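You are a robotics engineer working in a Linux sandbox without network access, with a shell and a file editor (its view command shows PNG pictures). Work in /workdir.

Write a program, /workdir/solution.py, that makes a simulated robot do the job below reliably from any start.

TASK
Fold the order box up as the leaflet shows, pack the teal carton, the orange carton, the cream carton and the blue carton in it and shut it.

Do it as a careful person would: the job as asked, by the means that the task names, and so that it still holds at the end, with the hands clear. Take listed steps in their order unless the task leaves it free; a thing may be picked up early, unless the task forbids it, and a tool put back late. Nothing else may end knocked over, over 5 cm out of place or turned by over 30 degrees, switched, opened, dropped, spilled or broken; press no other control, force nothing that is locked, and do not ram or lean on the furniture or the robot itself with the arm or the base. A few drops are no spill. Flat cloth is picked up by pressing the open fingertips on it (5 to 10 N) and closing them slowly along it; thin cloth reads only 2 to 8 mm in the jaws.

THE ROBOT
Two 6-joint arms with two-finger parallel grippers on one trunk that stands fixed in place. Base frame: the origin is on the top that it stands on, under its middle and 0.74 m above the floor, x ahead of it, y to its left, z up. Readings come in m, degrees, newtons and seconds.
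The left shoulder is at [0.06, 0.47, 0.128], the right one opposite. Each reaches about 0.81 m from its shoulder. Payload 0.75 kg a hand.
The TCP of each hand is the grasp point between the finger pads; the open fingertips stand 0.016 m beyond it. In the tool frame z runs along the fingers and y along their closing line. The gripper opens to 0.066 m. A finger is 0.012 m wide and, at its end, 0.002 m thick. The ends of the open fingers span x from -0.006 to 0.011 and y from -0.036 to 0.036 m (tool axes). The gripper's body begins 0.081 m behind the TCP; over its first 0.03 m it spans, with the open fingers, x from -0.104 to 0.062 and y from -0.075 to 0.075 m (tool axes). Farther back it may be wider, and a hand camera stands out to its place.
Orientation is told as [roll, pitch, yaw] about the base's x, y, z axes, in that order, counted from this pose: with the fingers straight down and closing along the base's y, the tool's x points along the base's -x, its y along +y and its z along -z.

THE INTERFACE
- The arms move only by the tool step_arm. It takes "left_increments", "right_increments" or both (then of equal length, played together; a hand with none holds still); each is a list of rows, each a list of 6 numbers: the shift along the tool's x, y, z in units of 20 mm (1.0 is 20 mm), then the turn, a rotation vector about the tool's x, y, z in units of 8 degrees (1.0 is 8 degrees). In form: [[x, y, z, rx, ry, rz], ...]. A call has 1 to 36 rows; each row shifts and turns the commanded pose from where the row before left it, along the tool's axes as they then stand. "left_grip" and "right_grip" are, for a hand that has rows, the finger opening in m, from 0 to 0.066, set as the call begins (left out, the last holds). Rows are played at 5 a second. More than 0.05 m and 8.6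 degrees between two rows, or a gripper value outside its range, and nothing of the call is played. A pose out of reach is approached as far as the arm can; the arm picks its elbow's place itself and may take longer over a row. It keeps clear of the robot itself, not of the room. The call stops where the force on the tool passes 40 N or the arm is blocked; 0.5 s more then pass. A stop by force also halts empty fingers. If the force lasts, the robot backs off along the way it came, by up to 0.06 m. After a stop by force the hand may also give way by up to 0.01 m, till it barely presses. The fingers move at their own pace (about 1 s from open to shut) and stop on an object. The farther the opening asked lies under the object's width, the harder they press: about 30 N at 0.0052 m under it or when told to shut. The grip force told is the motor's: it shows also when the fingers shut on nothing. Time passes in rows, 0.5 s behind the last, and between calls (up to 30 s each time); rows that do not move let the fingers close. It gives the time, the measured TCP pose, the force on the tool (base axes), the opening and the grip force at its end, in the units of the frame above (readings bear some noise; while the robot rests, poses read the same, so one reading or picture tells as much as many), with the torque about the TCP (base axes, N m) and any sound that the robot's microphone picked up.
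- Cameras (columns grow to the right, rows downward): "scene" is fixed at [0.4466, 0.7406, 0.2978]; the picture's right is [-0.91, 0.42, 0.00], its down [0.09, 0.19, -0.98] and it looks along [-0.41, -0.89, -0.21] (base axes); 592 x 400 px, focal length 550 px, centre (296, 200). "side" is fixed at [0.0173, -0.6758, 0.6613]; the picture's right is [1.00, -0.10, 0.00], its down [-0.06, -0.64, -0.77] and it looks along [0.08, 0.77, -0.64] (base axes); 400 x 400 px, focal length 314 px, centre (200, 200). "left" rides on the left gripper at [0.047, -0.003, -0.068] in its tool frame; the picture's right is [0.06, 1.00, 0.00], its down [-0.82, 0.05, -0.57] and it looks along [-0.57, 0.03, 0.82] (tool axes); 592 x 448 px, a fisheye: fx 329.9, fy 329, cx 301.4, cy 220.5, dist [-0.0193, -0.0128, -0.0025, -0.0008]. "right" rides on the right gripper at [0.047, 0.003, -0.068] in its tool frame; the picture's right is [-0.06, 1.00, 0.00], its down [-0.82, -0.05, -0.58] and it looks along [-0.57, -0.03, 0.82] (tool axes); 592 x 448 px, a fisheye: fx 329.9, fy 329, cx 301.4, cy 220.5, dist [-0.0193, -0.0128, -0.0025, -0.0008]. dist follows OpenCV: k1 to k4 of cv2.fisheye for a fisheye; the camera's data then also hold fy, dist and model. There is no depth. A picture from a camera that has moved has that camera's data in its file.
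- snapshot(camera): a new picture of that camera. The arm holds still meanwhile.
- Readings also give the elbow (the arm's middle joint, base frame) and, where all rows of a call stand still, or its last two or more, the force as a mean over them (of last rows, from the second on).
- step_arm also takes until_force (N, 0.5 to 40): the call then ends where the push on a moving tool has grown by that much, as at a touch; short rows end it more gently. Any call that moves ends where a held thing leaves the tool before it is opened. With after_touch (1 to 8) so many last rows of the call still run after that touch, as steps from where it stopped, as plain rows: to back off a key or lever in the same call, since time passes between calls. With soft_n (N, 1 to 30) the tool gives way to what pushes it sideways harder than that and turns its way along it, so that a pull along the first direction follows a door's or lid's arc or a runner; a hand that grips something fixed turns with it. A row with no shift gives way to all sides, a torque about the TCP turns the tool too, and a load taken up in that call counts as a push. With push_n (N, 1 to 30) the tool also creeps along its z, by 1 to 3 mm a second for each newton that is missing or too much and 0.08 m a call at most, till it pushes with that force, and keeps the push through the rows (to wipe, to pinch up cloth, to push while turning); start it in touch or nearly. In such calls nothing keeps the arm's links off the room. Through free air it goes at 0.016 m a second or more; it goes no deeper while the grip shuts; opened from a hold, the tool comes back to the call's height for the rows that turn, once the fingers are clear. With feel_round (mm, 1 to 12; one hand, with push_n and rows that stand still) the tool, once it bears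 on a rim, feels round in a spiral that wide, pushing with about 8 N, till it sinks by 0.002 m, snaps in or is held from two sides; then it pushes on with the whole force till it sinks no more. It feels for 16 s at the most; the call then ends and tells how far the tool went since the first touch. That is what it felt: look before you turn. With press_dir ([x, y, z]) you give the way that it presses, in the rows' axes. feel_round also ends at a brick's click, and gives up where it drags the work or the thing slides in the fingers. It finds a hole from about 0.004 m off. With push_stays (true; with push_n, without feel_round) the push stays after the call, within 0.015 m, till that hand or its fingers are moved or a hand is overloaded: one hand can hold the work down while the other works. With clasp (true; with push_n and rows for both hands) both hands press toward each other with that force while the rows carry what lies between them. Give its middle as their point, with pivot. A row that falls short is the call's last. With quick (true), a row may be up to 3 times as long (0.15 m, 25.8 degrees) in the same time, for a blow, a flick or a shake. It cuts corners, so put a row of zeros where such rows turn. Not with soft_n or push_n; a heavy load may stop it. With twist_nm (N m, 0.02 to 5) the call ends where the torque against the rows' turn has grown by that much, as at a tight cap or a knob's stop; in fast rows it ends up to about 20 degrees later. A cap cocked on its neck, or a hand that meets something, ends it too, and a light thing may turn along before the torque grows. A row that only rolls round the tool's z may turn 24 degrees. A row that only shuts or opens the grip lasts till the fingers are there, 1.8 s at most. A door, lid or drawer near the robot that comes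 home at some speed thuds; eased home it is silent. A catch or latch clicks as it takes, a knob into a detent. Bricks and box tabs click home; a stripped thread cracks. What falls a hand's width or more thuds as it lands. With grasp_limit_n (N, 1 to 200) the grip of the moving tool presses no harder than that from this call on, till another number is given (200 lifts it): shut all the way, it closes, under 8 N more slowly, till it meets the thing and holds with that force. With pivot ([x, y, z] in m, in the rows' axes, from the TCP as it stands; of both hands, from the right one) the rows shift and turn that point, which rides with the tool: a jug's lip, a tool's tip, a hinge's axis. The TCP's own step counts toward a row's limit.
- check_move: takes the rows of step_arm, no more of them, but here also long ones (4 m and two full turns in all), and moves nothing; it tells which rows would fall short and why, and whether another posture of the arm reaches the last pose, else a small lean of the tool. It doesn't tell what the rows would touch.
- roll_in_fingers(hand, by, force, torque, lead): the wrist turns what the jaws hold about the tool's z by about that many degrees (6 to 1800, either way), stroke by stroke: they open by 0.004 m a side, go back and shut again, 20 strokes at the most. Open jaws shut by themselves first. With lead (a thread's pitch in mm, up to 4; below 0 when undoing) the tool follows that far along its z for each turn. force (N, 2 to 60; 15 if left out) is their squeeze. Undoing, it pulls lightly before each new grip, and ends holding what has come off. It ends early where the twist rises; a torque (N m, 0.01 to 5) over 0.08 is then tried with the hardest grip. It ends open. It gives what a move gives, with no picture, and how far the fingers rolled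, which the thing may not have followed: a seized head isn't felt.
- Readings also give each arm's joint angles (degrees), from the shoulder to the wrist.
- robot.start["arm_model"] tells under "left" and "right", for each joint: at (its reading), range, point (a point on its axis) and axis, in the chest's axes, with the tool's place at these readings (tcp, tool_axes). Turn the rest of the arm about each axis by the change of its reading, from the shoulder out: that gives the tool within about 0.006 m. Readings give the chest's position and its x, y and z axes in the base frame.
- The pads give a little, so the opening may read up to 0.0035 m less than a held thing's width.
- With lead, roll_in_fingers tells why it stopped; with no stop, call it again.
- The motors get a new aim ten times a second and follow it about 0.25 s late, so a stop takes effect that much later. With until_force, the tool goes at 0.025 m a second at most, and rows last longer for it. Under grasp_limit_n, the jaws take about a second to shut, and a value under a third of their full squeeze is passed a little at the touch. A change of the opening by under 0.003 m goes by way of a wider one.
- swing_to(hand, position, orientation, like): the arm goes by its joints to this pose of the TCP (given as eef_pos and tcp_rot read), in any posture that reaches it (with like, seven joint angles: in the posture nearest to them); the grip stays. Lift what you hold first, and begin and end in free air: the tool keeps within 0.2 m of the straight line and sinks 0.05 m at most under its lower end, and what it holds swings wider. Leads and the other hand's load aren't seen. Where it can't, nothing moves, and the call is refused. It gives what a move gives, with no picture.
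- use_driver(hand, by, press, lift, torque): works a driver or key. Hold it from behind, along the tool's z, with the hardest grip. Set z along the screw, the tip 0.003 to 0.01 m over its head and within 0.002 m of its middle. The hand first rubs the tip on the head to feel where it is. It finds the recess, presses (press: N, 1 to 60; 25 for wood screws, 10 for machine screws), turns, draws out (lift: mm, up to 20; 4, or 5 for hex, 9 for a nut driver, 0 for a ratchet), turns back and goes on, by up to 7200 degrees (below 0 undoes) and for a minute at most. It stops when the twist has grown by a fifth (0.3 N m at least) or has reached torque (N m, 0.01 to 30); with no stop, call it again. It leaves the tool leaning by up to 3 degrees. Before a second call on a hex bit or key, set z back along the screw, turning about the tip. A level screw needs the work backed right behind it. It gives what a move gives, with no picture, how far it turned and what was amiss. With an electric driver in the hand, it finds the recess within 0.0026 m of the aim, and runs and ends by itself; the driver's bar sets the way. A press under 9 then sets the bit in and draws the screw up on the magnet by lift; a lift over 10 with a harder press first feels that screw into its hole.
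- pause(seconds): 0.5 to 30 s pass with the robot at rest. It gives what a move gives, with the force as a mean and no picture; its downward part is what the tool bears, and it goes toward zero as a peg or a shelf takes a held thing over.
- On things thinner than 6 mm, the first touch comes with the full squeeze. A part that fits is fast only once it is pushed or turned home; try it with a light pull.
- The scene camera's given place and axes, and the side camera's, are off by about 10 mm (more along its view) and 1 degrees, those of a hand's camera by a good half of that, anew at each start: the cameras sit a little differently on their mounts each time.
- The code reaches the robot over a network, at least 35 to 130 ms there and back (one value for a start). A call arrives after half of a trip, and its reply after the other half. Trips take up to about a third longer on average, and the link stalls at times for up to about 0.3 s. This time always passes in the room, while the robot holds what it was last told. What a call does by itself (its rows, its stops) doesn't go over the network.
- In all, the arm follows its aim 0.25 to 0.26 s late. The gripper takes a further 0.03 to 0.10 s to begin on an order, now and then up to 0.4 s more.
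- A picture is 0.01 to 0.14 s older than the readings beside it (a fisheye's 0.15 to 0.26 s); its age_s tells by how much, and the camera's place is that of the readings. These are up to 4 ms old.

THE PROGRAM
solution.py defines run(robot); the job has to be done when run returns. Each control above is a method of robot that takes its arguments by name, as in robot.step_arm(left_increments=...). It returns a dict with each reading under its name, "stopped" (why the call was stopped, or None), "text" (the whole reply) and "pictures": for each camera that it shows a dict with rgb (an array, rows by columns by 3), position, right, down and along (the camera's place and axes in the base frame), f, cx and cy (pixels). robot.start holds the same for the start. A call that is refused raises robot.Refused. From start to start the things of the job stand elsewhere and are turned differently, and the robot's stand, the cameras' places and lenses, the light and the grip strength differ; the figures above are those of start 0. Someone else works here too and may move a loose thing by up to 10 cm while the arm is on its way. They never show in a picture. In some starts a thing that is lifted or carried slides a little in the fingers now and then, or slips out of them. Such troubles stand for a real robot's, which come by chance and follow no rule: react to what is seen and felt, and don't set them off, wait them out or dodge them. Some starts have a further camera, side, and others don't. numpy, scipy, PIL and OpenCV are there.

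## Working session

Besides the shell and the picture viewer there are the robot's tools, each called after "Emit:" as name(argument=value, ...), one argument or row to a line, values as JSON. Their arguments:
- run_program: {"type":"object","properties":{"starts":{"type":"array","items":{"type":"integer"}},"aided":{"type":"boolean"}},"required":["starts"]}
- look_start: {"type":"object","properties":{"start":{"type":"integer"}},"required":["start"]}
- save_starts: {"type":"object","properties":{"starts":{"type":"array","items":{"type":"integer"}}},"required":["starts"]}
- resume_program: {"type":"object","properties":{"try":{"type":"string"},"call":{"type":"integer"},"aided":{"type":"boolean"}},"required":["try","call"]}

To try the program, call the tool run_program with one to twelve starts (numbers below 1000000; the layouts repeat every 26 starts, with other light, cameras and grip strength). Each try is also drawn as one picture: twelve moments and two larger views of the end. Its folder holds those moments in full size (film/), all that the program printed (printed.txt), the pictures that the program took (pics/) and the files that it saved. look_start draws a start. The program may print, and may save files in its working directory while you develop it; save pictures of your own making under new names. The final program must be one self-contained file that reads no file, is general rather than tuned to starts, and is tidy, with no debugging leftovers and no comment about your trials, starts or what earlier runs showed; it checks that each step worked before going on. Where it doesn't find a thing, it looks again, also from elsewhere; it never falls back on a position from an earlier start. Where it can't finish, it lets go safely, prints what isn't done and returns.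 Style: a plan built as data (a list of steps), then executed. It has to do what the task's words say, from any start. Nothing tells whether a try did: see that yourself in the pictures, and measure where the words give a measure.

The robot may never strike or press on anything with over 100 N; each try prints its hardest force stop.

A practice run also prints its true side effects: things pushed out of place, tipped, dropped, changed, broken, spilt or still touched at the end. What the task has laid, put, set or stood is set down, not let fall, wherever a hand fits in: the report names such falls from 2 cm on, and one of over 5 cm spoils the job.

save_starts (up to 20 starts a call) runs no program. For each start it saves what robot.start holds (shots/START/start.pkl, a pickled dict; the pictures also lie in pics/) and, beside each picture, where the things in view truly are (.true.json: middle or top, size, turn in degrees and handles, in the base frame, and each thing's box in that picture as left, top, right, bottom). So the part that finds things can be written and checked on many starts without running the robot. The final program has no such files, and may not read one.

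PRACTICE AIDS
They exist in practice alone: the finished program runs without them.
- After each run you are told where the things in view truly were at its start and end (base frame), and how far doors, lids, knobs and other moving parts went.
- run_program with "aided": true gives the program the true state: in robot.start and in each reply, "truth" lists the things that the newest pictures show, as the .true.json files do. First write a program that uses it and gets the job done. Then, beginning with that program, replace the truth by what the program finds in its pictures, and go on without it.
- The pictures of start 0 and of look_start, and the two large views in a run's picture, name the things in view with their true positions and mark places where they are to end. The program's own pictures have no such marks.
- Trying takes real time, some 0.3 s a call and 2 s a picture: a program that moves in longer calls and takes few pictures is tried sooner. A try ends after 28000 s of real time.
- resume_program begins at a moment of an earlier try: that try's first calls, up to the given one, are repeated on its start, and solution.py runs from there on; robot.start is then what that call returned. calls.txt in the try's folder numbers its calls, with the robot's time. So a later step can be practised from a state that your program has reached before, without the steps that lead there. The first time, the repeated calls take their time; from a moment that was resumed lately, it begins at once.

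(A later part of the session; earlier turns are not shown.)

```bash
cd /workdir; cat dev/p6_ways.py dev/p7_hands.py
```

```text
# ---------------------------------------------------------------- ways to place the hands (box frame)

HOVER = 0.065
LID_MIDDLE = 0.19
FRONT_LENGTH, FLAP_LENGTH = 0.101, 0.0398
PRISE_WIDTH, SCOOP_WIDTH = 0.06, 0.055
EVERYTHING = set(PANELS)


def crease_frame(name):
    """Origin on the table under the middle of a crease of the flat blank; x points across it toward the parent panel."""
    _, point, axis, _ = PANELS[name]
    inward = np.cross(axis, UP)
    return Pose(point * [1, 1, 0] + [0, LID_MIDDLE * ("wing" in name), 0], np.c_[inward, np.cross(UP, inward), UP])


def rear_finger(x, z, lean, spin, width, push=(0, 0), skew=0.0):
    """Hand pose in a crease frame that has the tip of the rear finger at x, z; for a width below 0, of the front finger."""
    R = hand_rot(skew, lean, spin)
    return Pose(np.array([x, 0, z]) + R[:, 1] * np.sign(spin) * width / 2, R, (push[0], 0, push[1]))


def on_arc(angle, radius, behind):
    """x and z of a point behind a panel that stands at an angle."""
    c, s = np.cos(np.radians(angle)), np.sin(np.radians(angle))
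    return -radius * c - behind * s, CARD / 2 + radius * s - behind * c


def arc_force(angle, along, across):
    c, s = np.cos(np.radians(angle)), np.sin(np.radians(angle))
    return along * c + across * s, -along * s + across * c


def astride(name, place, heading, spin, angles):
    """Hand pose with a panel between the fingertips, which lie at a place of the flat sheet and point along a heading on it."""
    z, y = rot_z(heading)[:, 0], UP * np.sign(spin)
    return panel_poses(angles)[name] @ Pose([*place, CARD / 2], np.c_[np.cross(y, z), y, z])


def with_hover(poses, height=HOVER):
    return [poses[0].shifted(UP * height)] + poses


def parking_place(arm):
    return Pose([0.27, arm.shoulder[1] * 0.85, 0.2], hand_rot(0))


def presses(places, states, touched, motions=(), leans=(15, 30, 42), hover=HOVER):
    """Shut fingers that press on a flat part at one of these places; with motions, they take it along."""
    turns = [(heading, lean, spin) for heading in range(0, 360, 30) for lean in (0, *leans) for spin in (0, 90, -90, 180)
             if lean or not spin]
    reaches = []
    for number, (u, v) in enumerate(places):
        for heading, lean, spin in turns:
            pose = Pose([u, v, CARD], hand_rot(heading, lean, spin))
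            poses = with_hover([pose], hover) + [motion @ pose for motion in motions]
            reaches.append(Reach(poses, 0.0, 0.002 * number + (lean / 42) ** 2 * 0.006))
    return reaches, states[:1] + states, touched


def clamps(angles, states, touched, motions=()):
    """Fingers that grip a wall from above: the rolled front wall, or else a side. With motions, they take it along."""
    if angles["top"] + angles["inner"] > 160:
        grips = [("front", (u, -0.095), 90, 0.0035) for u in (0, 0.04, -0.04, 0.07, -0.07)]
    else:
        grips = [(name, (su * 0.123, v), 90 + 90 * su, 0) for v in (0, 0.035, -0.035)
                 for name, su in (("left side", -1), ("right side", 1)) if angles[name] > 50]
    reaches = []
    for number, (name, place, heading, inward) in enumerate(grips):
        for tilt, spin in itertools.product((0, 15, -15, 30, -30, 42, -42), (1, -1)):
            pose = astride(name, place, heading + tilt, spin, angles).shifted([0, inward, 0])
            poses = with_hover([pose], 0.045) + [motion @ pose for motion in motions]
            reaches.append(Reach(poses, 0.03, 0.0005 * number + (tilt / 42) ** 2 * 0.004))
    return reaches, states[:1] + states, touched


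def moving_task(angles, motions):
    """One hand takes the box along by a wall; as long as it has none, both press on it."""
    if angles["left side"] > 50:
        return Task(angles, clamps(angles, [{}], EVERYTHING, motions))
    return Task(angles, *(presses(places, [{}], EVERYTHING, motions, (15, 30))
                          for places in ([(0, -0.03), (0.05, -0.03), (-0.05, -0.03)], [(0, 0.22), (0.05, 0.2), (-0.05, 0.2)])))


def prising(frame, spin, x, z, push=(0, 0)):
    """Hand pose with the rear fingertip at x, z; the front one stays just clear of the card till the hand has tilted over."""
    return frame @ rear_finger(x, z, 8.5 - min(20, 52 * z / PRISE_WIDTH), spin, PRISE_WIDTH, push)


def edge_height(name, angles):
    """How high a panel's free edge stands over the table."""
    _, point, axis, outline = PANELS[name]
    farthest = outline[(outline @ np.cross(UP, axis)[:2]).argmax()]
    return (panel_poses(angles)[name] @ [*farthest, 0])[2]


def carrying(frame, length, top):
    """Ways for the rear finger to get under a panel and carry it over: their poses, cost and style."""
    for spin, lean, skew in itertools.product((90, -90), (40, 32), (0, 12, -12, 25, -25, 35, -35)):
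        poses = [frame @ rear_finger(*on_arc(angle, radius, 0), lean, spin, SCOOP_WIDTH, skew=skew)
                 for angle, radius in ((0, length + 0.012), (top / 2, length - 0.01), (top, length - 0.01))]
        yield poses, abs(skew) / 5000 + (40 - lean) / 4000, dict(frame=frame, length=length, spin=spin, lean=lean, skew=skew)


def side_task(angles, name, top, **_):
    """A finger prises a side up by its edge, gets under it and carries it over."""
    frame, ears = crease_frame(name), [child for child in PANELS if PANELS[child][0] == name]
    reaches = [Reach(with_hover([prising(frame, style["spin"], *place) for place in ((-WALL, 0), (0.006 - WALL, 0.022))] + poses),
                     SCOOP_WIDTH, cost, **style) for poses, cost, style in carrying(frame, WALL, top)]
    states = [{name: angle} for angle in (0, 0, 30, 10, top / 2)] + [{name: top, **dict.fromkeys(ears, -45)}]
    places = [(frame @ [x, y, 0])[:2] for x, y in ((0.08, 0), (0.11, 0), (0.06, 0), (0.09, 0.025), (0.09, -0.025))]
    return Task(angles, (reaches, states, {name, "floor", *ears}), presses(places, states[::5], {"floor", "back"}),
                borne=[frame.p[:2], *places[3:]], push=frame.R[:, 0])


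def flap_task(angles, name, top, **_):
    """A finger gets under a flap of the raised lid and carries it over, while the other hand has the lid down on the table."""
    frame = crease_frame(name)
    if name == "flap":
        offsets, spots = (0.05, -0.05), ((0.046, 0), (0.046, 0.012), (0.046, -0.012))
    else:
        offsets, spots = (0,), ((0.08, 0), (0.065, 0.025), (0.065, -0.025), (0.1, 0))
    reaches = [Reach(with_hover(poses), SCOOP_WIDTH, cost, **style)
               for y in offsets for poses, cost, style in carrying(frame @ Pose([0, y, 0]), FLAP_LENGTH, top)]
    states = [{"floor": angles["back"], name: angle} for angle in (0, 0, top / 2, top)]
    places = [(frame @ [x, y, 0])[:2] for x, y in spots]
    return Task(angles, (reaches, states, {name, "lid"}), presses(places, states[::3], {"lid", name}, hover=0.08),
                borne=[(0.08, 0.24), (-0.08, 0.24)])


def ear_task(angles, name, top):
    """Fingers astride an ear turn it about its crease."""
    side, (su, sv) = PANELS[name][0], np.sign(PANELS[name][3][0])
    states = [{}, {name: 0}] + [{name: angle, side: 88} for angle in np.linspace(0, top, 5)[1:]]
    reaches = []
    for spin, tilt in itertools.product((1, -1), (0, 15, -15, 28)):
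        grip = dict(name=name, place=(su * 0.129, sv * 0.104), heading=90 + 90 * su + su * sv * tilt, spin=spin)
        poses = with_hover([astride(**grip, angles={**angles, **state}) for state in states[1:]], 0.04)
        reaches.append(Reach(poses, 0.02, abs(tilt) / 4000, grip=grip))
    places = [(-0.05 * su, 0), (0, -0.04 * sv), (0, 0.17)]
    return Task(angles, (reaches, states, {name, side}), presses(places, states[::5], {"floor", "lid"}), borne=places)


def roll_state(front, bend):
    """The inner wall's crease takes most of a bend till that wall meets the ears."""
    top = np.interp(bend, [0, 50, 145, 180], [0, 14, 25, 90])
    return {"front": front, "top": top, "inner": bend - top}


def inner_wall_fork(spin, front, bend):
    return astride("inner", (0, -0.136), 90, spin, roll_state(front, bend))


def bend_task(angles):
    """Fingers prise the front wall up, take its inner wall between them and bend that over."""
    reaches, frame = [], crease_frame("front")
    for spin, bend in itertools.product((90, -90), (105, 95, 85)):
        poses = [prising(frame, spin, -FRONT_LENGTH, 0), prising(frame, spin, 0.006 - FRONT_LENGTH, 0.034),
                 frame @ rear_finger(-FRONT_LENGTH - 0.012, 0, 40, spin, SCOOP_WIDTH)]
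        poses += [inner_wall_fork(spin, *state) for state in ((20, 30), (64, 20), (36, bend - 6))]
        reaches.append(Reach(with_hover(poses), 0.04, (105 - bend) / 3000,
                             frame=frame, length=FRONT_LENGTH, spin=spin, lean=40, skew=0, bend=bend))
    states = [roll_state(*state) for state in ((0, 0), (0, 0), (20, 0), (8, 0), (20, 30), (64, 20), (36, 95))]
    places = [(0, 0.03), (0.03, 0.03), (-0.03, 0.03), (0.05, 0.02), (-0.05, 0.02)]
    return Task(angles, (reaches, states, {"front", "top", "inner"}), presses(places, states[::6], {"floor"}),
                borne=[frame.p[:2]], push=frame.R[:, 0])


# The narrow top panel stays half open during the roll, so that the tabs pass over the floor; then it is pressed down.
# Angles of the three creases; the finger's distance from the last one, the hand's lean and its opening.
ROLL = [(24, 12, 30, 0.035, 20, 0.05), (60, 18, 38, 0.036, 20, 0.05), (88, 22, 42, 0.036, 18, 0.05), (90, 34, 60, 0.036, 10, 0.047),
        (90, 42, 72, 0.035, 5, 0.042), (90, 45, 90, 0.034, 2, 0.035), (90, 48, 107, 0.033, 0, 0.025), (90, 55, 120, 0.032, 0, 0.012)]


def rolling(u, spin, front, top, inner, distance, lean, width):
    """Hand pose with the front finger on the back of the inner wall."""
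    frame = crease_frame("front")
    point = panel_poses({"front": front, "top": top, "inner": inner})["inner"] @ (PANELS["inner"][1] - [0, distance, CARD / 2])
    x, _, z = frame.inv() @ point
    return (frame @ rear_finger(x, z, lean, spin, -width)).shifted([u, 0, 0])


def roll_task(angles):
    """Fingers push the front wall up and roll the inner wall over the ears; the other hand then presses on its top."""
    reaches = [Reach(with_hover([rolling(u, spin, *ROLL[i]).shifted([0, -0.03 * (i == 0), 0]) for i in (0, 2, 4, 7)], 0.04), 0.05,
                     abs(u) / 20, u=u, spin=spin) for u in (0, 0.03, -0.03) for spin in (90, -90)]
    states = [dict(zip(("front", "top", "inner"), ROLL[i])) for i in (0, 0, 2, 4, 7)]
    tops = [Reach(with_hover([Pose([side * u, -0.066, 0.0545], hand_rot(90 + 90 * side + skew, lean, spin))], 0.03), 0.0,
                  (lean + abs(skew) / 2) / 8000)
            for side, u, skew, lean, spin in itertools.product((1, -1), (0.06, 0.078), (0, 25, -25, 45, -45), (0, 15, 28, 40), (90, -90))]
    return Task(angles, (reaches, states, {"front", "top", "inner", "floor"}),
                presses([(0, 0.04), (0.035, 0.04), (-0.035, 0.04), (0, 0.1)], states[::2], {"floor", "back"}),
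                (tops, states[-1:] * 2, EVERYTHING, -1))


def tipping(angle):
    """The motion of the box when it tips over its back crease."""
    return panel_poses({"floor": angle})["floor"]


def tipping_task(angles, top):
    """One hand holds the back wall down; the other one tips the box by its front wall, so that the back crease gives."""
    states = [{"floor": angle, "back": angle} for angle in (0, top / 2, top)]
    return Task(angles, clamps(angles, states, EVERYTHING, [tipping(top / 2), tipping(top)]),
                presses([(0, 0.088), (0.015, 0.088), (-0.015, 0.088)], states[::2], {"floor", "back", "lid"}), borne=[(0, 0.15)])


def gripping(carton, heading, lean, spin):
    """Hand pose across a carton, which is given by the middle of its underside, with x along its length."""
    return carton @ Pose([0, 0, 0.009], hand_rot(heading, lean, spin))


GRIPS = list(itertools.product((0, 180), (0, 12, 24), (0, 180)))


def packing_task(angles, hands, **_):
    """The hand on the tray's side reaches all places in the box."""
    reaches = [Reach(with_hover([gripping(place, *grip) for place in PLACES.values()], 0.07), 0.034, grip[1] / 4000)
               for grip in GRIPS]
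    return Task(angles, (reaches, [{}] * 5, EVERYTHING), hands=hands, fetching=True)


def carton_task(angles, carton, place):
    """A hand takes a carton from where it lies to its place in the box."""
    reaches = []
    for (heading, lean, spin), turned in itertools.product(GRIPS, (0, 180)):
        taking, setting = gripping(carton, heading + turned, lean, spin), gripping(place, heading, lean, spin)
        poses = [taking.shifted(UP * 0.07), taking.shifted(UP * 0.03), setting.shifted(UP * 0.07), setting]
        reaches.append(Reach(poses, 0.034, lean / 4000, grip=(heading + turned, lean, spin)))
    return Task(angles, (reaches, [{}] * 4, EVERYTHING))


def touching(angles, name, v, R):
    """Hand pose with the shut fingertips against the outside of a panel, on the box's middle line."""
    panel = panel_poses(angles)[name]
    return Pose(panel @ [0, v, -np.abs(panel.R[:, 2] @ R[:, :2]) @ [0.0052, 0.002]], R)


def lid_push(back, lid, lean, spin, skew):
    """Hand pose with the tip of the rear finger on the outside of the lid."""
    frame = crease_frame("back")
    x, _, z = frame.inv() @ (panel_poses({"back": back, "lid": lid})["lid"] @ [0, 0.237, -0.002])
    return frame @ rear_finger(x, z, lean, spin, SCOOP_WIDTH, skew=skew)


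RAISING = [(4, 0), (45, 0), (90, 0), (90, 25)]  # angles of the back wall and the lid


def raising_task(angles):
    """A finger gets under the sloping lid and pushes it past upright, so that its crease gives too."""
    reaches = []
    for spin, skew, lean in itertools.product((90, -90), (0, 20, -20, 35, -35), (40, 32)):
        poses = [lid_push(*stage, lean, spin, skew) for stage in RAISING]
        reaches.append(Reach([poses[0].shifted(-0.075 * poses[0].R[:, 2])] + poses, SCOOP_WIDTH,
                             abs(skew) / 8000 + (40 - lean) / 4000, style=(lean, spin, skew)))
    states = [{}] * 2 + [{"back": back, "lid": lid} for back, lid in RAISING[1:]]
    places = [(0, -0.015), (0.03, -0.02), (-0.03, -0.02), (0, -0.03), (0.055, -0.015), (-0.055, -0.015)]
    return Task(angles, (reaches, states, {"lid", "flap"}), presses(places, states[1:], {"floor"}))


# Angles of the back wall and the lid, the finger's place on the lid, and how far the hand has risen from its first lean to its last.
CLOSING = [(30, 0, 0.222, 0), (60, 0, 0.222, 0), (90, 0, 0.218, 0.2), (90, 40, 0.18, 0.6), (90, 64, 0.175, 0.85), (90, 90, 0.175, 1)]
# Place (v, z) and lean of the fingers whose flank stands against the front wall at first, and then turns the flap in.
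STOPPING = (-0.0745, 0.035, 45)
TUCKING = [(-0.108, 0.066, 7), (-0.09, 0.065, 8), (-0.071, 0.06, 20), (-0.055, 0.058, 33)]


def closing(stage, first, last, spin, skew):
    back, lid, v, part = (np.interp(stage, range(len(CLOSING)), column) for column in np.transpose(CLOSING))
    return touching({"back": back, "lid": lid}, "lid", v, hand_rot(skew - 90, first + (last - first) * part, spin))


def tucking(v, z, lean, tilt, spin, newtons=0):
    R = rot_x(lean) @ hand_rot(0, tilt, spin)
    return Pose([0, v - np.abs(R[1, :2]) @ [0.0052, 0.002], z], R, (0, newtons, 0))


def shut_task(angles):
    """Shut fingers push the lid over, while the other hand stands against the front wall and then tucks the flap in."""
    reaches, stops = [], []
    for style in itertools.product((50, 40), (15, 32), (0, 90, -90), (0, 20, -20, 40, -40)):
        poses = [closing(stage, *style) for stage in range(len(CLOSING))]
        reaches.append(Reach(with_hover([poses[0].shifted([0, 0.025, 0])] + poses, 0.04), 0.0,
                             abs(style[3]) / 8000 + (50 - style[0]) / 5000, style=style))
    states = [{}] * 3 + [{"back": back, "lid": lid} for back, lid, *_ in CLOSING[1:]]
    for style in itertools.product((0, 18, -18, 32, -32), (0, 180, 90, -90)):
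        poses = [tucking(*stage, *style) for stage in (STOPPING, TUCKING[1], TUCKING[-1])]
        stops.append(Reach([poses[0].shifted([0, -0.025, 0.05])] + poses, 0.0, abs(style[0]) / 6000 + 0.003 * (style[1] == -90), style=style))
    return Task(angles, (reaches, states, {"lid", "flap"}),
                (stops, [states[2], states[5], states[6], {**states[6], "flap": 105}], {"front", "top", "inner", "flap", "lid"}, -2))


# ---------------------------------------------------------------- the hands

DETOURS = sorted((np.array([x * far, y * far, z]) for x, y in itertools.product((0, 1, -1), repeat=2)
                  for far, z in ((0.04, 0.05), (0.08, 0.08), (0.13, 0.1), (0.05, 0.15))), key=np.linalg.norm)


class Hands:
    """Travel, holding and the other moves that all steps share."""

    def __init__(self, robot):
        self.rig = Rig(robot)
        self.arms = list(self.rig.arms.values())
        self.box, self.angles, self.cartons, self.room, self.holder = None, dict.fromkeys(PANELS, 0.0), {}, None, None

    def move(self, paths, **options):
        """Leads the arms through poses of the box frame."""
        self.rig.move({arm: [self.box @ pose for pose in path] for arm, path in paths.items()}, **options)

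    def other(self, arm):
        return self.arms[arm is self.arms[0]]

    def choose(self, task):
        return task.choose(self.arms, self.box, self.room)

    @staticmethod
    def points_of(arm):
        return arm_points(arm, arm.q, arm.tip, arm.width)

    def find_way(self, arm, tip, q):
        """Stops of a free way to a pose of the base frame: direct, or by a place above or beside one of its ends or both."""
        blocks, others = panel_blocks(self.box, self.angles).values(), cKDTree(self.points_of(self.other(arm)))

        def room_at(joints):
            points = np.vstack([arm_points(arm, q, arm.true_tool(q, arm.way) @ Pose(TIP), arm.width) for q in joints])
            return min(others.query(points, distance_upper_bound=ROOMY)[0].min() - 0.004, points[:, 2].min(),
                       self.room.gaps(points).min(), *(gaps_to_block(points, *block).min() for block in blocks))

        def is_free(a, b):
            count = 3 + int(np.abs(b - a).max() / 0.2 + np.abs(b - a)[:3].max() / 0.05)
            return room_at(np.linspace(a, b, count)[1:-1]) > wanted

        def places_near(end, seed):
            for detour in DETOURS:
                with contextlib.suppress(Trouble):
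                    joints = arm.joints_for(end.shifted(detour), seed, arm.way)
                    if room_at([joints]) > 0.008 and is_free(seed, joints):
                        yield end.shifted(detour), joints

        wanted = np.clip(0.7 * room_at([arm.q, q]), 0.001, 0.008)
        if is_free(arm.q, q):
            return [(tip, q)]
        outward, inward = [], []
        for first, last in itertools.zip_longest(places_near(arm.tip, arm.q), places_near(tip, q)):
            ways = [[stop] for stop in (last, first) if stop]
            outward += [first] if first else []
            ways += [[stop, last] for stop in outward[-4:] if last] + [[first, stop] for stop in inward[-3:] if first]
            inward += [last] if last else []
            for stops in ways:
                joints = [arm.q] + [stop[1] for stop in stops] + [q]
                if all(is_free(a, b) for a, b in zip(joints[len(stops) - 1:], joints[len(stops):3])):
                    return stops + [(tip, q)]
        return None

    def travel(self, arm, tip, q, needs=None):
        """Swings an arm to a pose of the base frame. The other arm makes way for this, and for the points needed afterward."""
        other = self.other(arm)
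        stops = self.find_way(arm, tip, q)
        crowded = needs is not None and gap_between(needs, self.points_of(other)) < 0.014
        if (crowded or not stops) and needs is not None and other is not self.holder:
            self.park(other)
            stops = self.find_way(arm, tip, q)
        if not stops:
            raise Trouble(f"the {arm.name} arm finds no free way")
        for stop in stops:
            self.rig.swing(arm, *stop)

    def park(self, arm):
        tip = parking_place(arm)
        if arm.goal.gap(tip)[0] > 0.01:
            self.travel(arm, tip, arm.joints_along(tip)[0])

    def lift(self, arm, by=HOVER, **options):
        here = arm.goal.pressing(0)
        self.rig.move({arm: [here, here.shifted(UP * by)]}, pace=0.03, **options)

    def land(self, arm, path, **options):
        """Comes down gently on the last pose of a path; returns how much higher than that it has come to rest."""
        end = path[-1]
        self.move({arm: path[:-1] + [end.shifted(UP * z) for z in (0.016, 0.008, 0.004, 0.001)] + [end.shifted(UP * -0.002).pressing(1)]},
                  pace=0.015, **options)
        return arm.tip.p[2] - (self.box @ end).p[2]

    def let_go(self):
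        """Takes the holding hand off the box."""
        arm, self.holder = self.holder, None
        if arm.width > 0.0008:
            self.rig.move({arm: [arm.goal.pressing(0)] * 2}, grip={arm: 0.03})
        self.lift(arm)

    def withdraw(self, arm):
        """Takes a hand back along its fingers from whatever it touches."""
        here = arm.tip
        if arm.width < 0.015 and len(arm.load):
            arm.load = arm.load[:0]
        if arm.width > 0.0008 and not len(arm.load):
            with contextlib.suppress(Trouble):
                self.rig.move({arm: [here] * 2}, grip={arm: min(arm.width + 0.01, OPEN)}, grasp_limit_n=200)
        for away in (0.02 * UP - 0.05 * here.R[:, 2], 0.06 * UP, 0.02 * UP) if here.p[2] < 0.12 else ():
            with contextlib.suppress(Trouble):
                self.rig.move({arm: [here, here.shifted(away)]})
                break
        self.rig.sync(arm)
```

```bash
cd /workdir; cat dev/p9_job.py
```

```text
# ---------------------------------------------------------------- the job

class Job(Eyes):
    """The steps of the job."""

    def go_over(self, reach):
        """Brings a hand to where its reach begins and makes sure that the box is still there."""
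        self.travel(reach.arm, self.box @ reach.poses[0], reach.q[0], np.vstack(reach.points))
        expected = self.box
        self.look([reach.arm])
        if np.any(np.greater(expected.gap(self.box), (0.014, 6))):
            raise Moved("the box is not where it was")

    def hold_down(self, reach, newtons):
        """Presses the shut fingers on the box; returns their pose."""
        self.go_over(reach)
        pose = reach.poses[1]
        pose = pose.shifted(UP * self.land(reach.arm, [pose], grip={reach.arm: 0.0})).pressing(newtons)
        self.move({reach.arm: [pose]})
        self.holder = reach.arm
        return pose

    def clamp(self, reach, newtons):
        """Grips the front wall and presses it down."""
        arm, pose = reach.arm, reach.poses[1]
        self.go_over(reach)
        self.move({arm: [reach.poses[0]] * 2 + [pose.shifted(UP * 0.002)]}, grip={arm: 0.03}, pace=0.012)
        self.move({arm: [pose.shifted(UP * 0.002)] * 3 + [pose.shifted(UP * 0.002).pressing(newtons)]}, grip={arm: 0.0})
        self.holder = arm

    def bring(self, chart):
        """Moves the box till the hands can get at it for a task."""
        for _ in range(8):
            cell, room = cell_of(self.box), chart.task.room_at(self.arms, self.box, self.room)
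            if cramp_cost(room) + chart.later[cell] <= chart.moving[cell] + chart.effort * MOVE_COST:
                return
            self.shift(chart.route(self.box))

    def shift(self, route):
        """Takes the box along stations, as far as one hold on it reaches."""
        print('   shift',np.round(self.box.p[:2]*1e3),round(self.box.yaw),'->',np.round(route[-1].p[:2]*1e3),round(route[-1].yaw),len(route))
        way = [self.box] + route
        for _ in range(2):
            way[1:-1] = [a.toward(c, 0.5).toward(b, 0.34) for a, b, c in zip(way, way[1:], way[2:])]
        motions = [self.box.inv() @ place for place in way[1:]]
        while True:
            try:
                work, *helps = self.choose(moving_task(self.angles, motions[::-2][::-1]))
                break
            except Trouble:
                if len(motions) == 1:
                    raise
                motions = motions[:len(motions) * 2 // 3]
        if helps:
            self.slide([work, *helps], motions)
        else:
            self.clamp(work, 0)
            self.move({work.arm: [motion @ work.poses[1].shifted(UP * 0.002) for motion in motions]}, pace=0.018, swing=7)
        self.box = self.box @ motions[-1]
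        self.let_go()
        self.look(self.arms if helps else [work.arm])

    def slide(self, reaches, motions):
        """Both hands press on the flat blank and take it along; the one that has farther to go presses harder."""
        ways = [motions[-1] @ reach.poses[1].p - reach.poses[1].p for reach in reaches]
        lengths = np.linalg.norm(ways, axis=1)
        paths = {}
        for reach, way, length in zip(reaches, ways, lengths):
            pose = self.hold_down(reach, 5 + 7 * length / lengths.max())
            pull = 9 * way / max(length, 0.01) * length / lengths.max()
            paths[reach.arm] = [Pose((motion @ pose).p, (motion @ pose).R, pose.push + pull) for motion in motions]
        self.move(paths, pace=0.012, swing=4)
        self.lift(reaches[0].arm)

    def rear_tip(self, work):
        """Where the rear fingertip is, in the crease frame."""
        return (self.box @ work.frame).inv() @ (work.arm.tip @ [0, -np.sign(work.spin) * work.arm.width / 2, 0])

    def prise(self, work, lifting=6.0, squeeze=11.5):
        """Presses a finger pad against a flat panel's edge and lifts it by friction, till the crease gives.

        The jaws, closing with a limited force, keep the pad pressed on however the arms give way."""
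        arm, length, rise = work.arm, work.length, min(0.58 * work.length, 0.036)

        def at(x, z, push=(0, 0)):
            return prising(work.frame, work.spin, x - length, z, push).shifted(UP * table)

        table = 0.0
        self.land(arm, [at(-0.005, 0.001)], grip={arm: PRISE_WIDTH})
        table, push = self.rear_tip(work)[2], 1.2 * squeeze
        self.move({arm: [at(-0.005 * (1 - k), 0, (push * k, -3 - 0.3 * push * k)) for k in (0.33, 0.67, 1)]})
        o = f'prise z0={table*1e3:.1f} g{arm.squeeze}'
        for _ in range(3):
            if arm.squeeze > 0.45 * squeeze:
                break
            push += min(7, 2.6 * (0.55 * squeeze - arm.squeeze))
            self.move({arm: [at(0, 0, (push, -3 - 0.25 * push))]}); o += f' g{arm.squeeze}'
        o += f' N{push:.0f} at{(self.rear_tip(work)+[length,0,0])*1e3} z{((self.box @ work.frame).inv() @ arm.tip).R[:,2]}'
        arc = [at(length - np.sqrt(length ** 2 - z ** 2), z, (push, lifting * min(1, z / 0.008) - push * z / length))
               for z in np.linspace(0, rise, 9)[1:]]
        self.move({arm: [self.box.inv() @ arm.goal] * 4 + arc}, pace=0.008, wait=2, grip={arm: 0.0}, grasp_limit_n=squeeze)
        o += f' -> g{arm.squeeze} w{arm.width*1e3:.0f} at{self.rear_tip(work)*1e3} {self.rig.robot.ang()}'
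        self.move({arm: [at(0, rise), at(-0.003, 0.06), work.poses[0]]}, pace=0.015, grip={arm: min(arm.width + 0.005, OPEN)}, grasp_limit_n=200)
        print(o)

    def prise_up(self, name, work, hold, **style):
        self.hold_down(hold, 23)
        self.go_over(work)
        for _ in range(4):
            if edge_height(name, self.angles) < 0.0045:
                self.prise(work, **style)
                self.look([work.arm], [name] if "side" in name else ["front", "top", "inner"])
        if edge_height(name, self.angles) < 0.0045:
            raise Trouble(f"the {name} does not come up")

    @staticmethod
    def scooping(work, x, z, push=(0, 0)):
        return work.frame @ rear_finger(x, z, work.lean, work.spin, SCOOP_WIDTH, push, work.skew)

    def scoop(self, work, onward):
        """Gets the rear finger under a prised panel and goes on through places of the crease frame."""
        length = work.length
        table = self.land(work.arm, [self.scooping(work, -length - 0.012, 0.035), self.scooping(work, -length - 0.005, 0.0015)],
                          grip={work.arm: SCOOP_WIDTH}, swing=7.7)
        report(self.rig, f'land {table*1e3:.1f}', self.box, [work.arm])
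        under = [(x - length, z + max(table, -0.0015)) for x, z in ((-0.004, 0.003), (-0.001, 0.004), (0.002, 0.005), (0.005, 0.006))]
        self.move({work.arm: [self.scooping(work, *place) for place in under + onward]}, pace=0.012)
        report(self.rig, 'top', self.box)

    def carry_over(self, work, top, seconds, first):
        """Folds a panel far past upright and holds it there, so that it springs back to about upright."""
        arm, length = work.arm, work.length

        def place(angle, newtons=4.5):
            radius = length - np.interp(angle, [20, 55, 120, 145], [0.006, 0.011, 0.011, 0.008])
            return *on_arc(angle, radius, np.interp(angle, [10, 50], [0.005, 0.002])), arc_force(angle, 0, newtons)

        first([place(angle) for angle in np.linspace(0.85 / length, top - 12, 16)])
        for angle, newtons in ((top - 6, 5), (top, 6), (top, 10), (top, 15), (top, 20)):
            x, _, z = self.rear_tip(work)
            print('   over', newtons, np.degrees(np.arctan2(z - CARD / 2, -x)) + 6, np.hypot(x, z), arm.force, self.rig.robot.ang())
            if np.degrees(np.arctan2(z - CARD / 2, -x)) + 6 > top - 3:
                break
            if np.linalg.norm(arm.force) > 27:
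                self.rig.pause(2)
            self.move({arm: [self.scooping(work, *place(angle, newtons))]}, wait=2)
        self.rig.pause(seconds)
        report(self.rig, 'held', self.box)
        back = [place(angle, 0) for angle in np.linspace(top, 60, 7)]
        self.move({arm: [self.scooping(work, *place) for place in back + [(-length, 0.045), (-length, 0.08)]]})

    def fold_side(self, work, hold, name, top, seconds):
        self.prise_up(name, work, hold)
        self.carry_over(work, top, seconds, lambda places: self.scoop(work, places))

    def fold_flap(self, work, hold, name, top, seconds):
        """Lets the lid hover till a finger is under the flap's edge, then presses it down on the table."""
        self.go_over(hold)
        pose = hold.poses[1]
        pose = pose.shifted(UP * self.land(hold.arm, [pose], grip={hold.arm: 0.0}))
        report(self.rig, 'lid down', self.box, [hold.arm])
        self.move({hold.arm: [pose.shifted(UP * 0.012)]})
        self.holder, self.angles["floor"] = hold.arm, self.angles["back"]
        self.go_over(work)
        self.scoop(work, [])

        def first(places):
            self.move({hold.arm: [pose.shifted(UP * 0.006).pressing(4), pose.pressing(12), pose.pressing(22)],
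                       work.arm: [self.scooping(work, *places[0])]}, wait=1)
            report(self.rig, 'pressed', self.box)
            self.move({work.arm: [self.scooping(work, *place) for place in places[1:4]]}, pace=0.012)
            report(self.rig, 'first', self.box)
            self.move({work.arm: [self.scooping(work, *place) for place in places[4:]]}, pace=0.012)

        self.carry_over(work, top, seconds, first)

    def fold_ear(self, work, hold, name, top):
        arm, side = work.arm, PANELS[name][0]
        self.hold_down(hold, 14)
        self.go_over(work)

        def at(angle, upright=88.0):
            return astride(**work.grip, angles={name: angle, side: upright})

        start = max(self.angles[name], 0)
        first = Pose(at(self.angles[name], self.angles[side]).p, at(start, self.angles[side]).R)
        self.move({arm: [first.shifted(UP * 0.03), first.shifted(UP * 0.03), first]}, grip={arm: 0.04}, pace=0.01)
        self.move({arm: [first] * 2 + [at(angle) for angle in np.linspace(start, top, 23)]}, grip={arm: 0.001}, pace=0.008, swing=7.7)
        report(self.rig, 'ear', self.box)
        self.rig.pause(2)
        self.move({arm: [at(angle) for angle in np.linspace(top, 86, 12)[1:]]}, swing=7.7)
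        self.move({arm: [at(86), at(86), at(86).shifted(UP * 0.045)]}, grip={arm: 0.025}, pace=0.015)

    def bend_front(self, work, hold):
        """Raises the front wall halfway and bends its inner wall over."""
        arm = work.arm
        self.prise_up("inner", work, hold, lifting=4.0)
        behind = [work.frame.inv() @ (panel_poses(roll_state(front, bend))["inner"] @ [0, v, -0.002])
                  for front, bend, v in ((3, 15, -0.165), (8, 22, -0.162), (14, 28, -0.156), (20, 30, -0.147), (20, 30, -0.136))]
        self.scoop(work, [(x, z, (0, 2)) for x, _, z in behind])
        first = inner_wall_fork(work.spin, 20, 30)
        self.move({arm: [first]}, grip={arm: 0.001}, pace=0.007, wait=2)
        report(self.rig, 'fork', self.box)
        self.move({arm: [inner_wall_fork(work.spin, *state) for state in ((45, 25), (64, 20), (64, 20), (64, 20), (52, 55), (36, work.bend - 6))]}, swing=7.7, pace=0.008)
        report(self.rig, 'bent', self.box)
        self.rig.pause(4)
        last = inner_wall_fork(work.spin, 32, 48)
        self.move({arm: [inner_wall_fork(work.spin, 34, 74), last]}, swing=7.7)
        self.move({arm: [last, last, last.shifted(-0.06 * last.R[:, 2])]}, grip={arm: 0.04}, pace=0.015)

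    def roll_front(self, work, hold, press):
        """Pushes the front wall up, rolls the inner wall over and holds it there while the other hand presses it home."""
        arm = work.arm
        self.hold_down(hold, 18)
        self.go_over(work)

        def at(*stage):
            return rolling(work.u, work.spin, *stage)

        found = [self.angles[name] for name in ("front", "top", "inner")]
        first = at(*found, *ROLL[0][3:])
        self.move({arm: [first.shifted([0, -0.024, 0.04]), first.shifted([0, -0.024, 0]), first]}, grip={arm: ROLL[0][5]}, pace=0.012)
        self.move({arm: [at(found[0] / 2 + 30, *found[1:], *ROLL[0][3:]), at(*ROLL[1]), at(*ROLL[2])]}, pace=0.008)
        for stage in ROLL[3:]:
            self.move({arm: [at(*stage)]}, grip={arm: stage[5]}, pace=0.007)
            report(self.rig, f'roll {stage}', self.box, [arm])
        home = at(90, 60, 120, 0.032, 0, 0.009)
        self.move({arm: [home] * 4}, grip={arm: 0.0}, grasp_limit_n=16)
        report(self.rig, 'home', self.box)
        self.angles.update({"front": 90, "top": 60, "inner": 120, "left side": 90, "right side": 90})
        self.let_go()
        self.holder = arm
        self.travel(press.arm, self.box @ press.poses[0], press.q[0])
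        top, clicks = press.poses[1], self.rig.clicks
        top, low = top.shifted(UP * (self.land(press.arm, [top]) - 0.002)), home.shifted(UP * -0.002).pressing(6)
        report(self.rig, 'landed', self.box)
        self.move({press.arm: [top.pressing(27)], arm: [low]}, wait=1)
        report(self.rig, 'press', self.box)
        for limit in (10, 6):
            self.move({arm: [low] * 3}, grip={arm: 0.0}, grasp_limit_n=limit)
            report(self.rig, f'limit {limit}', self.box)
        if self.rig.clicks < clicks + 2:
            self.move({press.arm: [top.shifted(UP * -0.0015).pressing(30)]}, wait=2)
            report(self.rig, 'press', self.box)
        self.move({arm: [home] * 2}, grip={arm: 0.016}, grasp_limit_n=200)
        report(self.rig, 'open', self.box)
        self.lift(press.arm)
        self.move({arm: [home, home, home.shifted(UP * 0.07)]}, grip={arm: 0.035}, pace=0.015)
        self.holder = None

    def crease_back(self, work, hold, top):
        """Tips the box against the held back wall; once it stands again, the back wall and the lid slope up."""
        arm, rest = work.arm, 0.6 * (top - 14)
        self.hold_down(hold, 20)
        self.go_over(work)
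        self.clamp(work, 0)
        self.holder, grip = hold.arm, work.poses[1].shifted(UP * 0.002)
        for angles in (np.linspace(0, 18, 5)[1:], np.linspace(18, top, 4)[1:]):
            self.move({arm: [(tipping(angle) @ grip).pressing(-3) for angle in angles]}, pace=0.012)
            report(self.rig, 'tip', self.box)
        self.rig.pause(2)
        last = tipping(rest) @ grip
        self.move({arm: [tipping((top + rest) / 2) @ grip, last]}, pace=0.012)
        report(self.rig, 'back', self.box)
        self.move({arm: [last] * 3 + [last.shifted(-0.05 * last.R[:, 2])]}, grip={arm: 0.03}, pace=0.015)

    def raise_lid(self, work, hold):
        arm = work.arm
        self.hold_down(hold, 16)
        self.go_over(work)
        arc = [lid_push(*stage, *work.style) for a, b in zip(RAISING, RAISING[1:]) for stage in np.linspace(a, b, 4, endpoint=False)]
        self.move({arm: work.poses[:1] * 3 + arc + work.poses[-1:]}, grip={arm: SCOOP_WIDTH}, pace=0.018)
        report(self.rig, 'raised', self.box)
        self.rig.pause(3)
        last = lid_push(62, 0, *work.style)
        self.move({arm: arc[:5:-1] + [last, last.shifted(-0.06 * last.R[:, 2])]}, pace=0.025)

    def pack(self, _, name, hands):
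        expected = self.cartons.get(name) or self.find_carton(name)
        work, = self.choose(carton_task(self.angles, self.box.inv() @ expected, PLACES[name]))
        arm = work.arm
        self.travel(arm, self.box @ work.poses[0], work.q[0], np.vstack(work.points))
        if arm.width < OPEN - 0.002:
            self.rig.move({arm: [arm.goal] * 2}, grip={arm: OPEN})
        carton = self.find_carton(name, arm)
        if np.any(np.greater(expected.gap(carton), (0.025, 20))):
            raise Moved(f"the {name} carton is not where it was")
        self.taking = gripping(carton, *work.grip)
        self.rig.move({arm: [self.taking.shifted(UP * 0.04), self.taking]}, pace=0.015)
        report(self.rig, 'down', self.box, [arm])
        self.rig.move({arm: [self.taking] * 5}, grip={arm: 0.0}, grasp_limit_n=18)
        report(self.rig, 'grip', self.box, [arm])
        del self.cartons[name]
        if abs(arm.width + 0.001 - CARTONS[name][1]) > 0.005:
            raise Trouble(f"the fingers have missed the {name} carton")
        corners = np.array(list(itertools.product(np.linspace(-0.5, 0.5, 4), (-0.5, 0, 0.5), (0, 1)))) * CARTONS[name]
        arm.load = (self.taking.inv() @ carton) @ corners
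        setting = work.poses[3] @ Pose(-(arm.tip.inv() @ self.taking.p) * [1, 0, 1])
        self.lift(arm, 0.06)
        self.travel(arm, self.box @ work.poses[2], work.q[2], np.vstack(work.points))
        self.look([arm])
        inward = [0, -0.3 * PLACES[name].p[1], 0]
        self.move({arm: [setting.shifted(UP * z + inward) for z in (0.065, 0.028)] + [setting.shifted(UP * 0.026)]}, pace=0.015, wait=1)
        self.put_down(arm, (self.box @ setting).shifted((arm.goal.p - arm.tip.p) * [0.7, 0.7, 0]))
        self.cartons[name] = self.box @ PLACES[name]
        print('   carton', self.box.inv() @ self.find_carton(name, arm).p * 1e3)
        self.find_carton(name, arm)

    def put_down(self, arm, pose):
        self.rig.move({arm: [pose.shifted(UP * z) for z in (0.016, 0.008, 0.003, -0.001)]}, pace=0.015)
        report(self.rig, 'set', self.box, [arm])
        arm.load = arm.load[:0]
        self.rig.move({arm: [pose] * 3 + [pose.shifted(UP * z) for z in (0.02, 0.07)]},
                      grip={arm: min(arm.width + 0.008, OPEN)}, grasp_limit_n=200, pace=0.015)

    def shut(self, work, stop):
        """Pushes the lid over, tucks its flap in with the flank of the other hand, and presses it down till it is level."""
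        arm = work.arm
        self.go_over(stop)
        self.move({stop.arm: [stop.poses[1].shifted([0, -0.012, 0.012]), stop.poses[1]]}, grip={stop.arm: 0.0}, pace=0.012)
        self.holder = stop.arm
        self.go_over(work)
        off = {arm: 0.0, stop.arm: 0.0}

        def lid(angle, newtons=4):
            return closing(np.interp(angle, [40, 64, 90], [3, 4, 5]), *work.style).pressing(newtons).shifted(UP * off[arm])

        def tuck(*stage, newtons=0):
            return tucking(*stage, *stop.style, newtons).shifted(UP * off[stop.arm])

        self.move({arm: work.poses[1:3] + [closing(stage, *work.style) for stage in np.linspace(0, 2, 7)]}, grip={arm: 0.0}, pace=0.015)
        report(self.rig, 'push', self.box)
        self.move({arm: [closing(stage, *work.style).pressing(4 * (stage - 2)) for stage in np.linspace(2, 3, 4)] + [lid(56)]}, pace=0.012)
        report(self.rig, 'push', self.box)
        self.move({stop.arm: [tuck(*TUCKING[0]).shifted(UP * 0.008), tuck(*TUCKING[0])]})
        off = {each: each.goal.p[2] - each.tip.p[2] for each in off}
        report(self.rig, 'ready', self.box)
        self.move({arm: [lid(64)], stop.arm: [tuck(*TUCKING[0])]}, pace=0.008)
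        report(self.rig, 'ready', self.box)
        for stage, newtons in zip(TUCKING[1:], (1, 3, 3.5)):
            self.move({stop.arm: [tuck(*stage, newtons=newtons)]}, pace=0.008)
            report(self.rig, 'tuck', self.box)
        v, z, lean = TUCKING[-1]
        for angle, back in ((69, 0), (74, 0), (79, 0.006)):
            self.move({arm: [lid(angle, 7)], stop.arm: [tuck(v - back, z, lean, newtons=3.5)]}, pace=0.006)
            report(self.rig, f'tuck {angle}', self.box)
        pose = lid(80, 5)
        self.move({arm: [pose], stop.arm: [tuck(v - 0.04, z + 0.004, lean)]}, pace=0.008)
        report(self.rig, 'out', self.box)
        for _ in range(7):
            high = arm.tip.p[2] - work.poses[-1].p[2]
            if high > 0.0006:
                pose = pose.shifted(-UP * np.clip(high, 0.0015, 0.003))
                self.move({arm: [pose]}, wait=1)
                report(self.rig, f'push {high*1e3:.1f}', self.box, [arm])
        self.rig.pause(3)
        self.move({arm: [lid(90, 0).shifted(UP * 0.015), lid(90, 0).shifted([0, 0.06, 0.09])], stop.arm: [stop.poses[0]]})
        self.holder = None

    def recover(self, step):
        """Takes the hands off the box, puts a carton back where it was taken, and looks how things stand."""
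        self.holder, self.angles["floor"] = None, 0.0
        for arm in sorted(self.arms, key=lambda arm: arm.goal.push[2], reverse=True):
            self.withdraw(arm)
        for arm in self.arms:
            if len(arm.load):
                above = self.taking.shifted(UP * 0.06)
                self.travel(arm, above, arm.joints_along(above)[0])
                self.put_down(arm, self.taking)
        self.look(self.arms, step.result)

    def is_done(self, step):
        name = step.settings.get("name")
        if name in CARTONS:
            return name in self.cartons and np.all(np.abs(self.box.inv() @ self.cartons[name].p) < [0.08, 0.055, 0.03])
        return all(sum(self.angles[name] for name in names.split(" + ")) >= least for names, least in step.least.items())

    def do(self, step, chart):
        """Does a step and checks it. After a failure it is tried again, then also with the box at another place."""
        failures = 0
        for _ in range(8):
            try:
                self.bring(chart)
                getattr(self, step.action)(*self.choose(chart.task), **step.settings)
                self.angles.update(step.result, floor=0.0)
                if self.holder:
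                    self.let_go()
                if step.result:
                    self.look(self.arms, step.result)
                failures += 1
            except Trouble as trouble:
                print(f"{step.words}: {trouble}")
                self.recover(step)
                failures += not isinstance(trouble, Moved)
            self.say(step.words)
            if self.is_done(step):
                return
            if failures >= 2:
                chart.avoid(self.box)
            if failures >= 5:
                break
        raise Trouble("it does not work")

    def clear_hands(self):
        """Sets down what a hand still holds and takes both away from the box."""
        self.holder = None
        for arm in self.arms:
            with contextlib.suppress(Trouble):
                if len(arm.load):
                    self.put_down(arm, arm.tip.shifted(UP * (0.01 - arm.tip.p[2])))
                self.withdraw(arm)
        for arm in self.arms * 2 if self.room else ():
            with contextlib.suppress(Trouble):
                self.park(arm)
```

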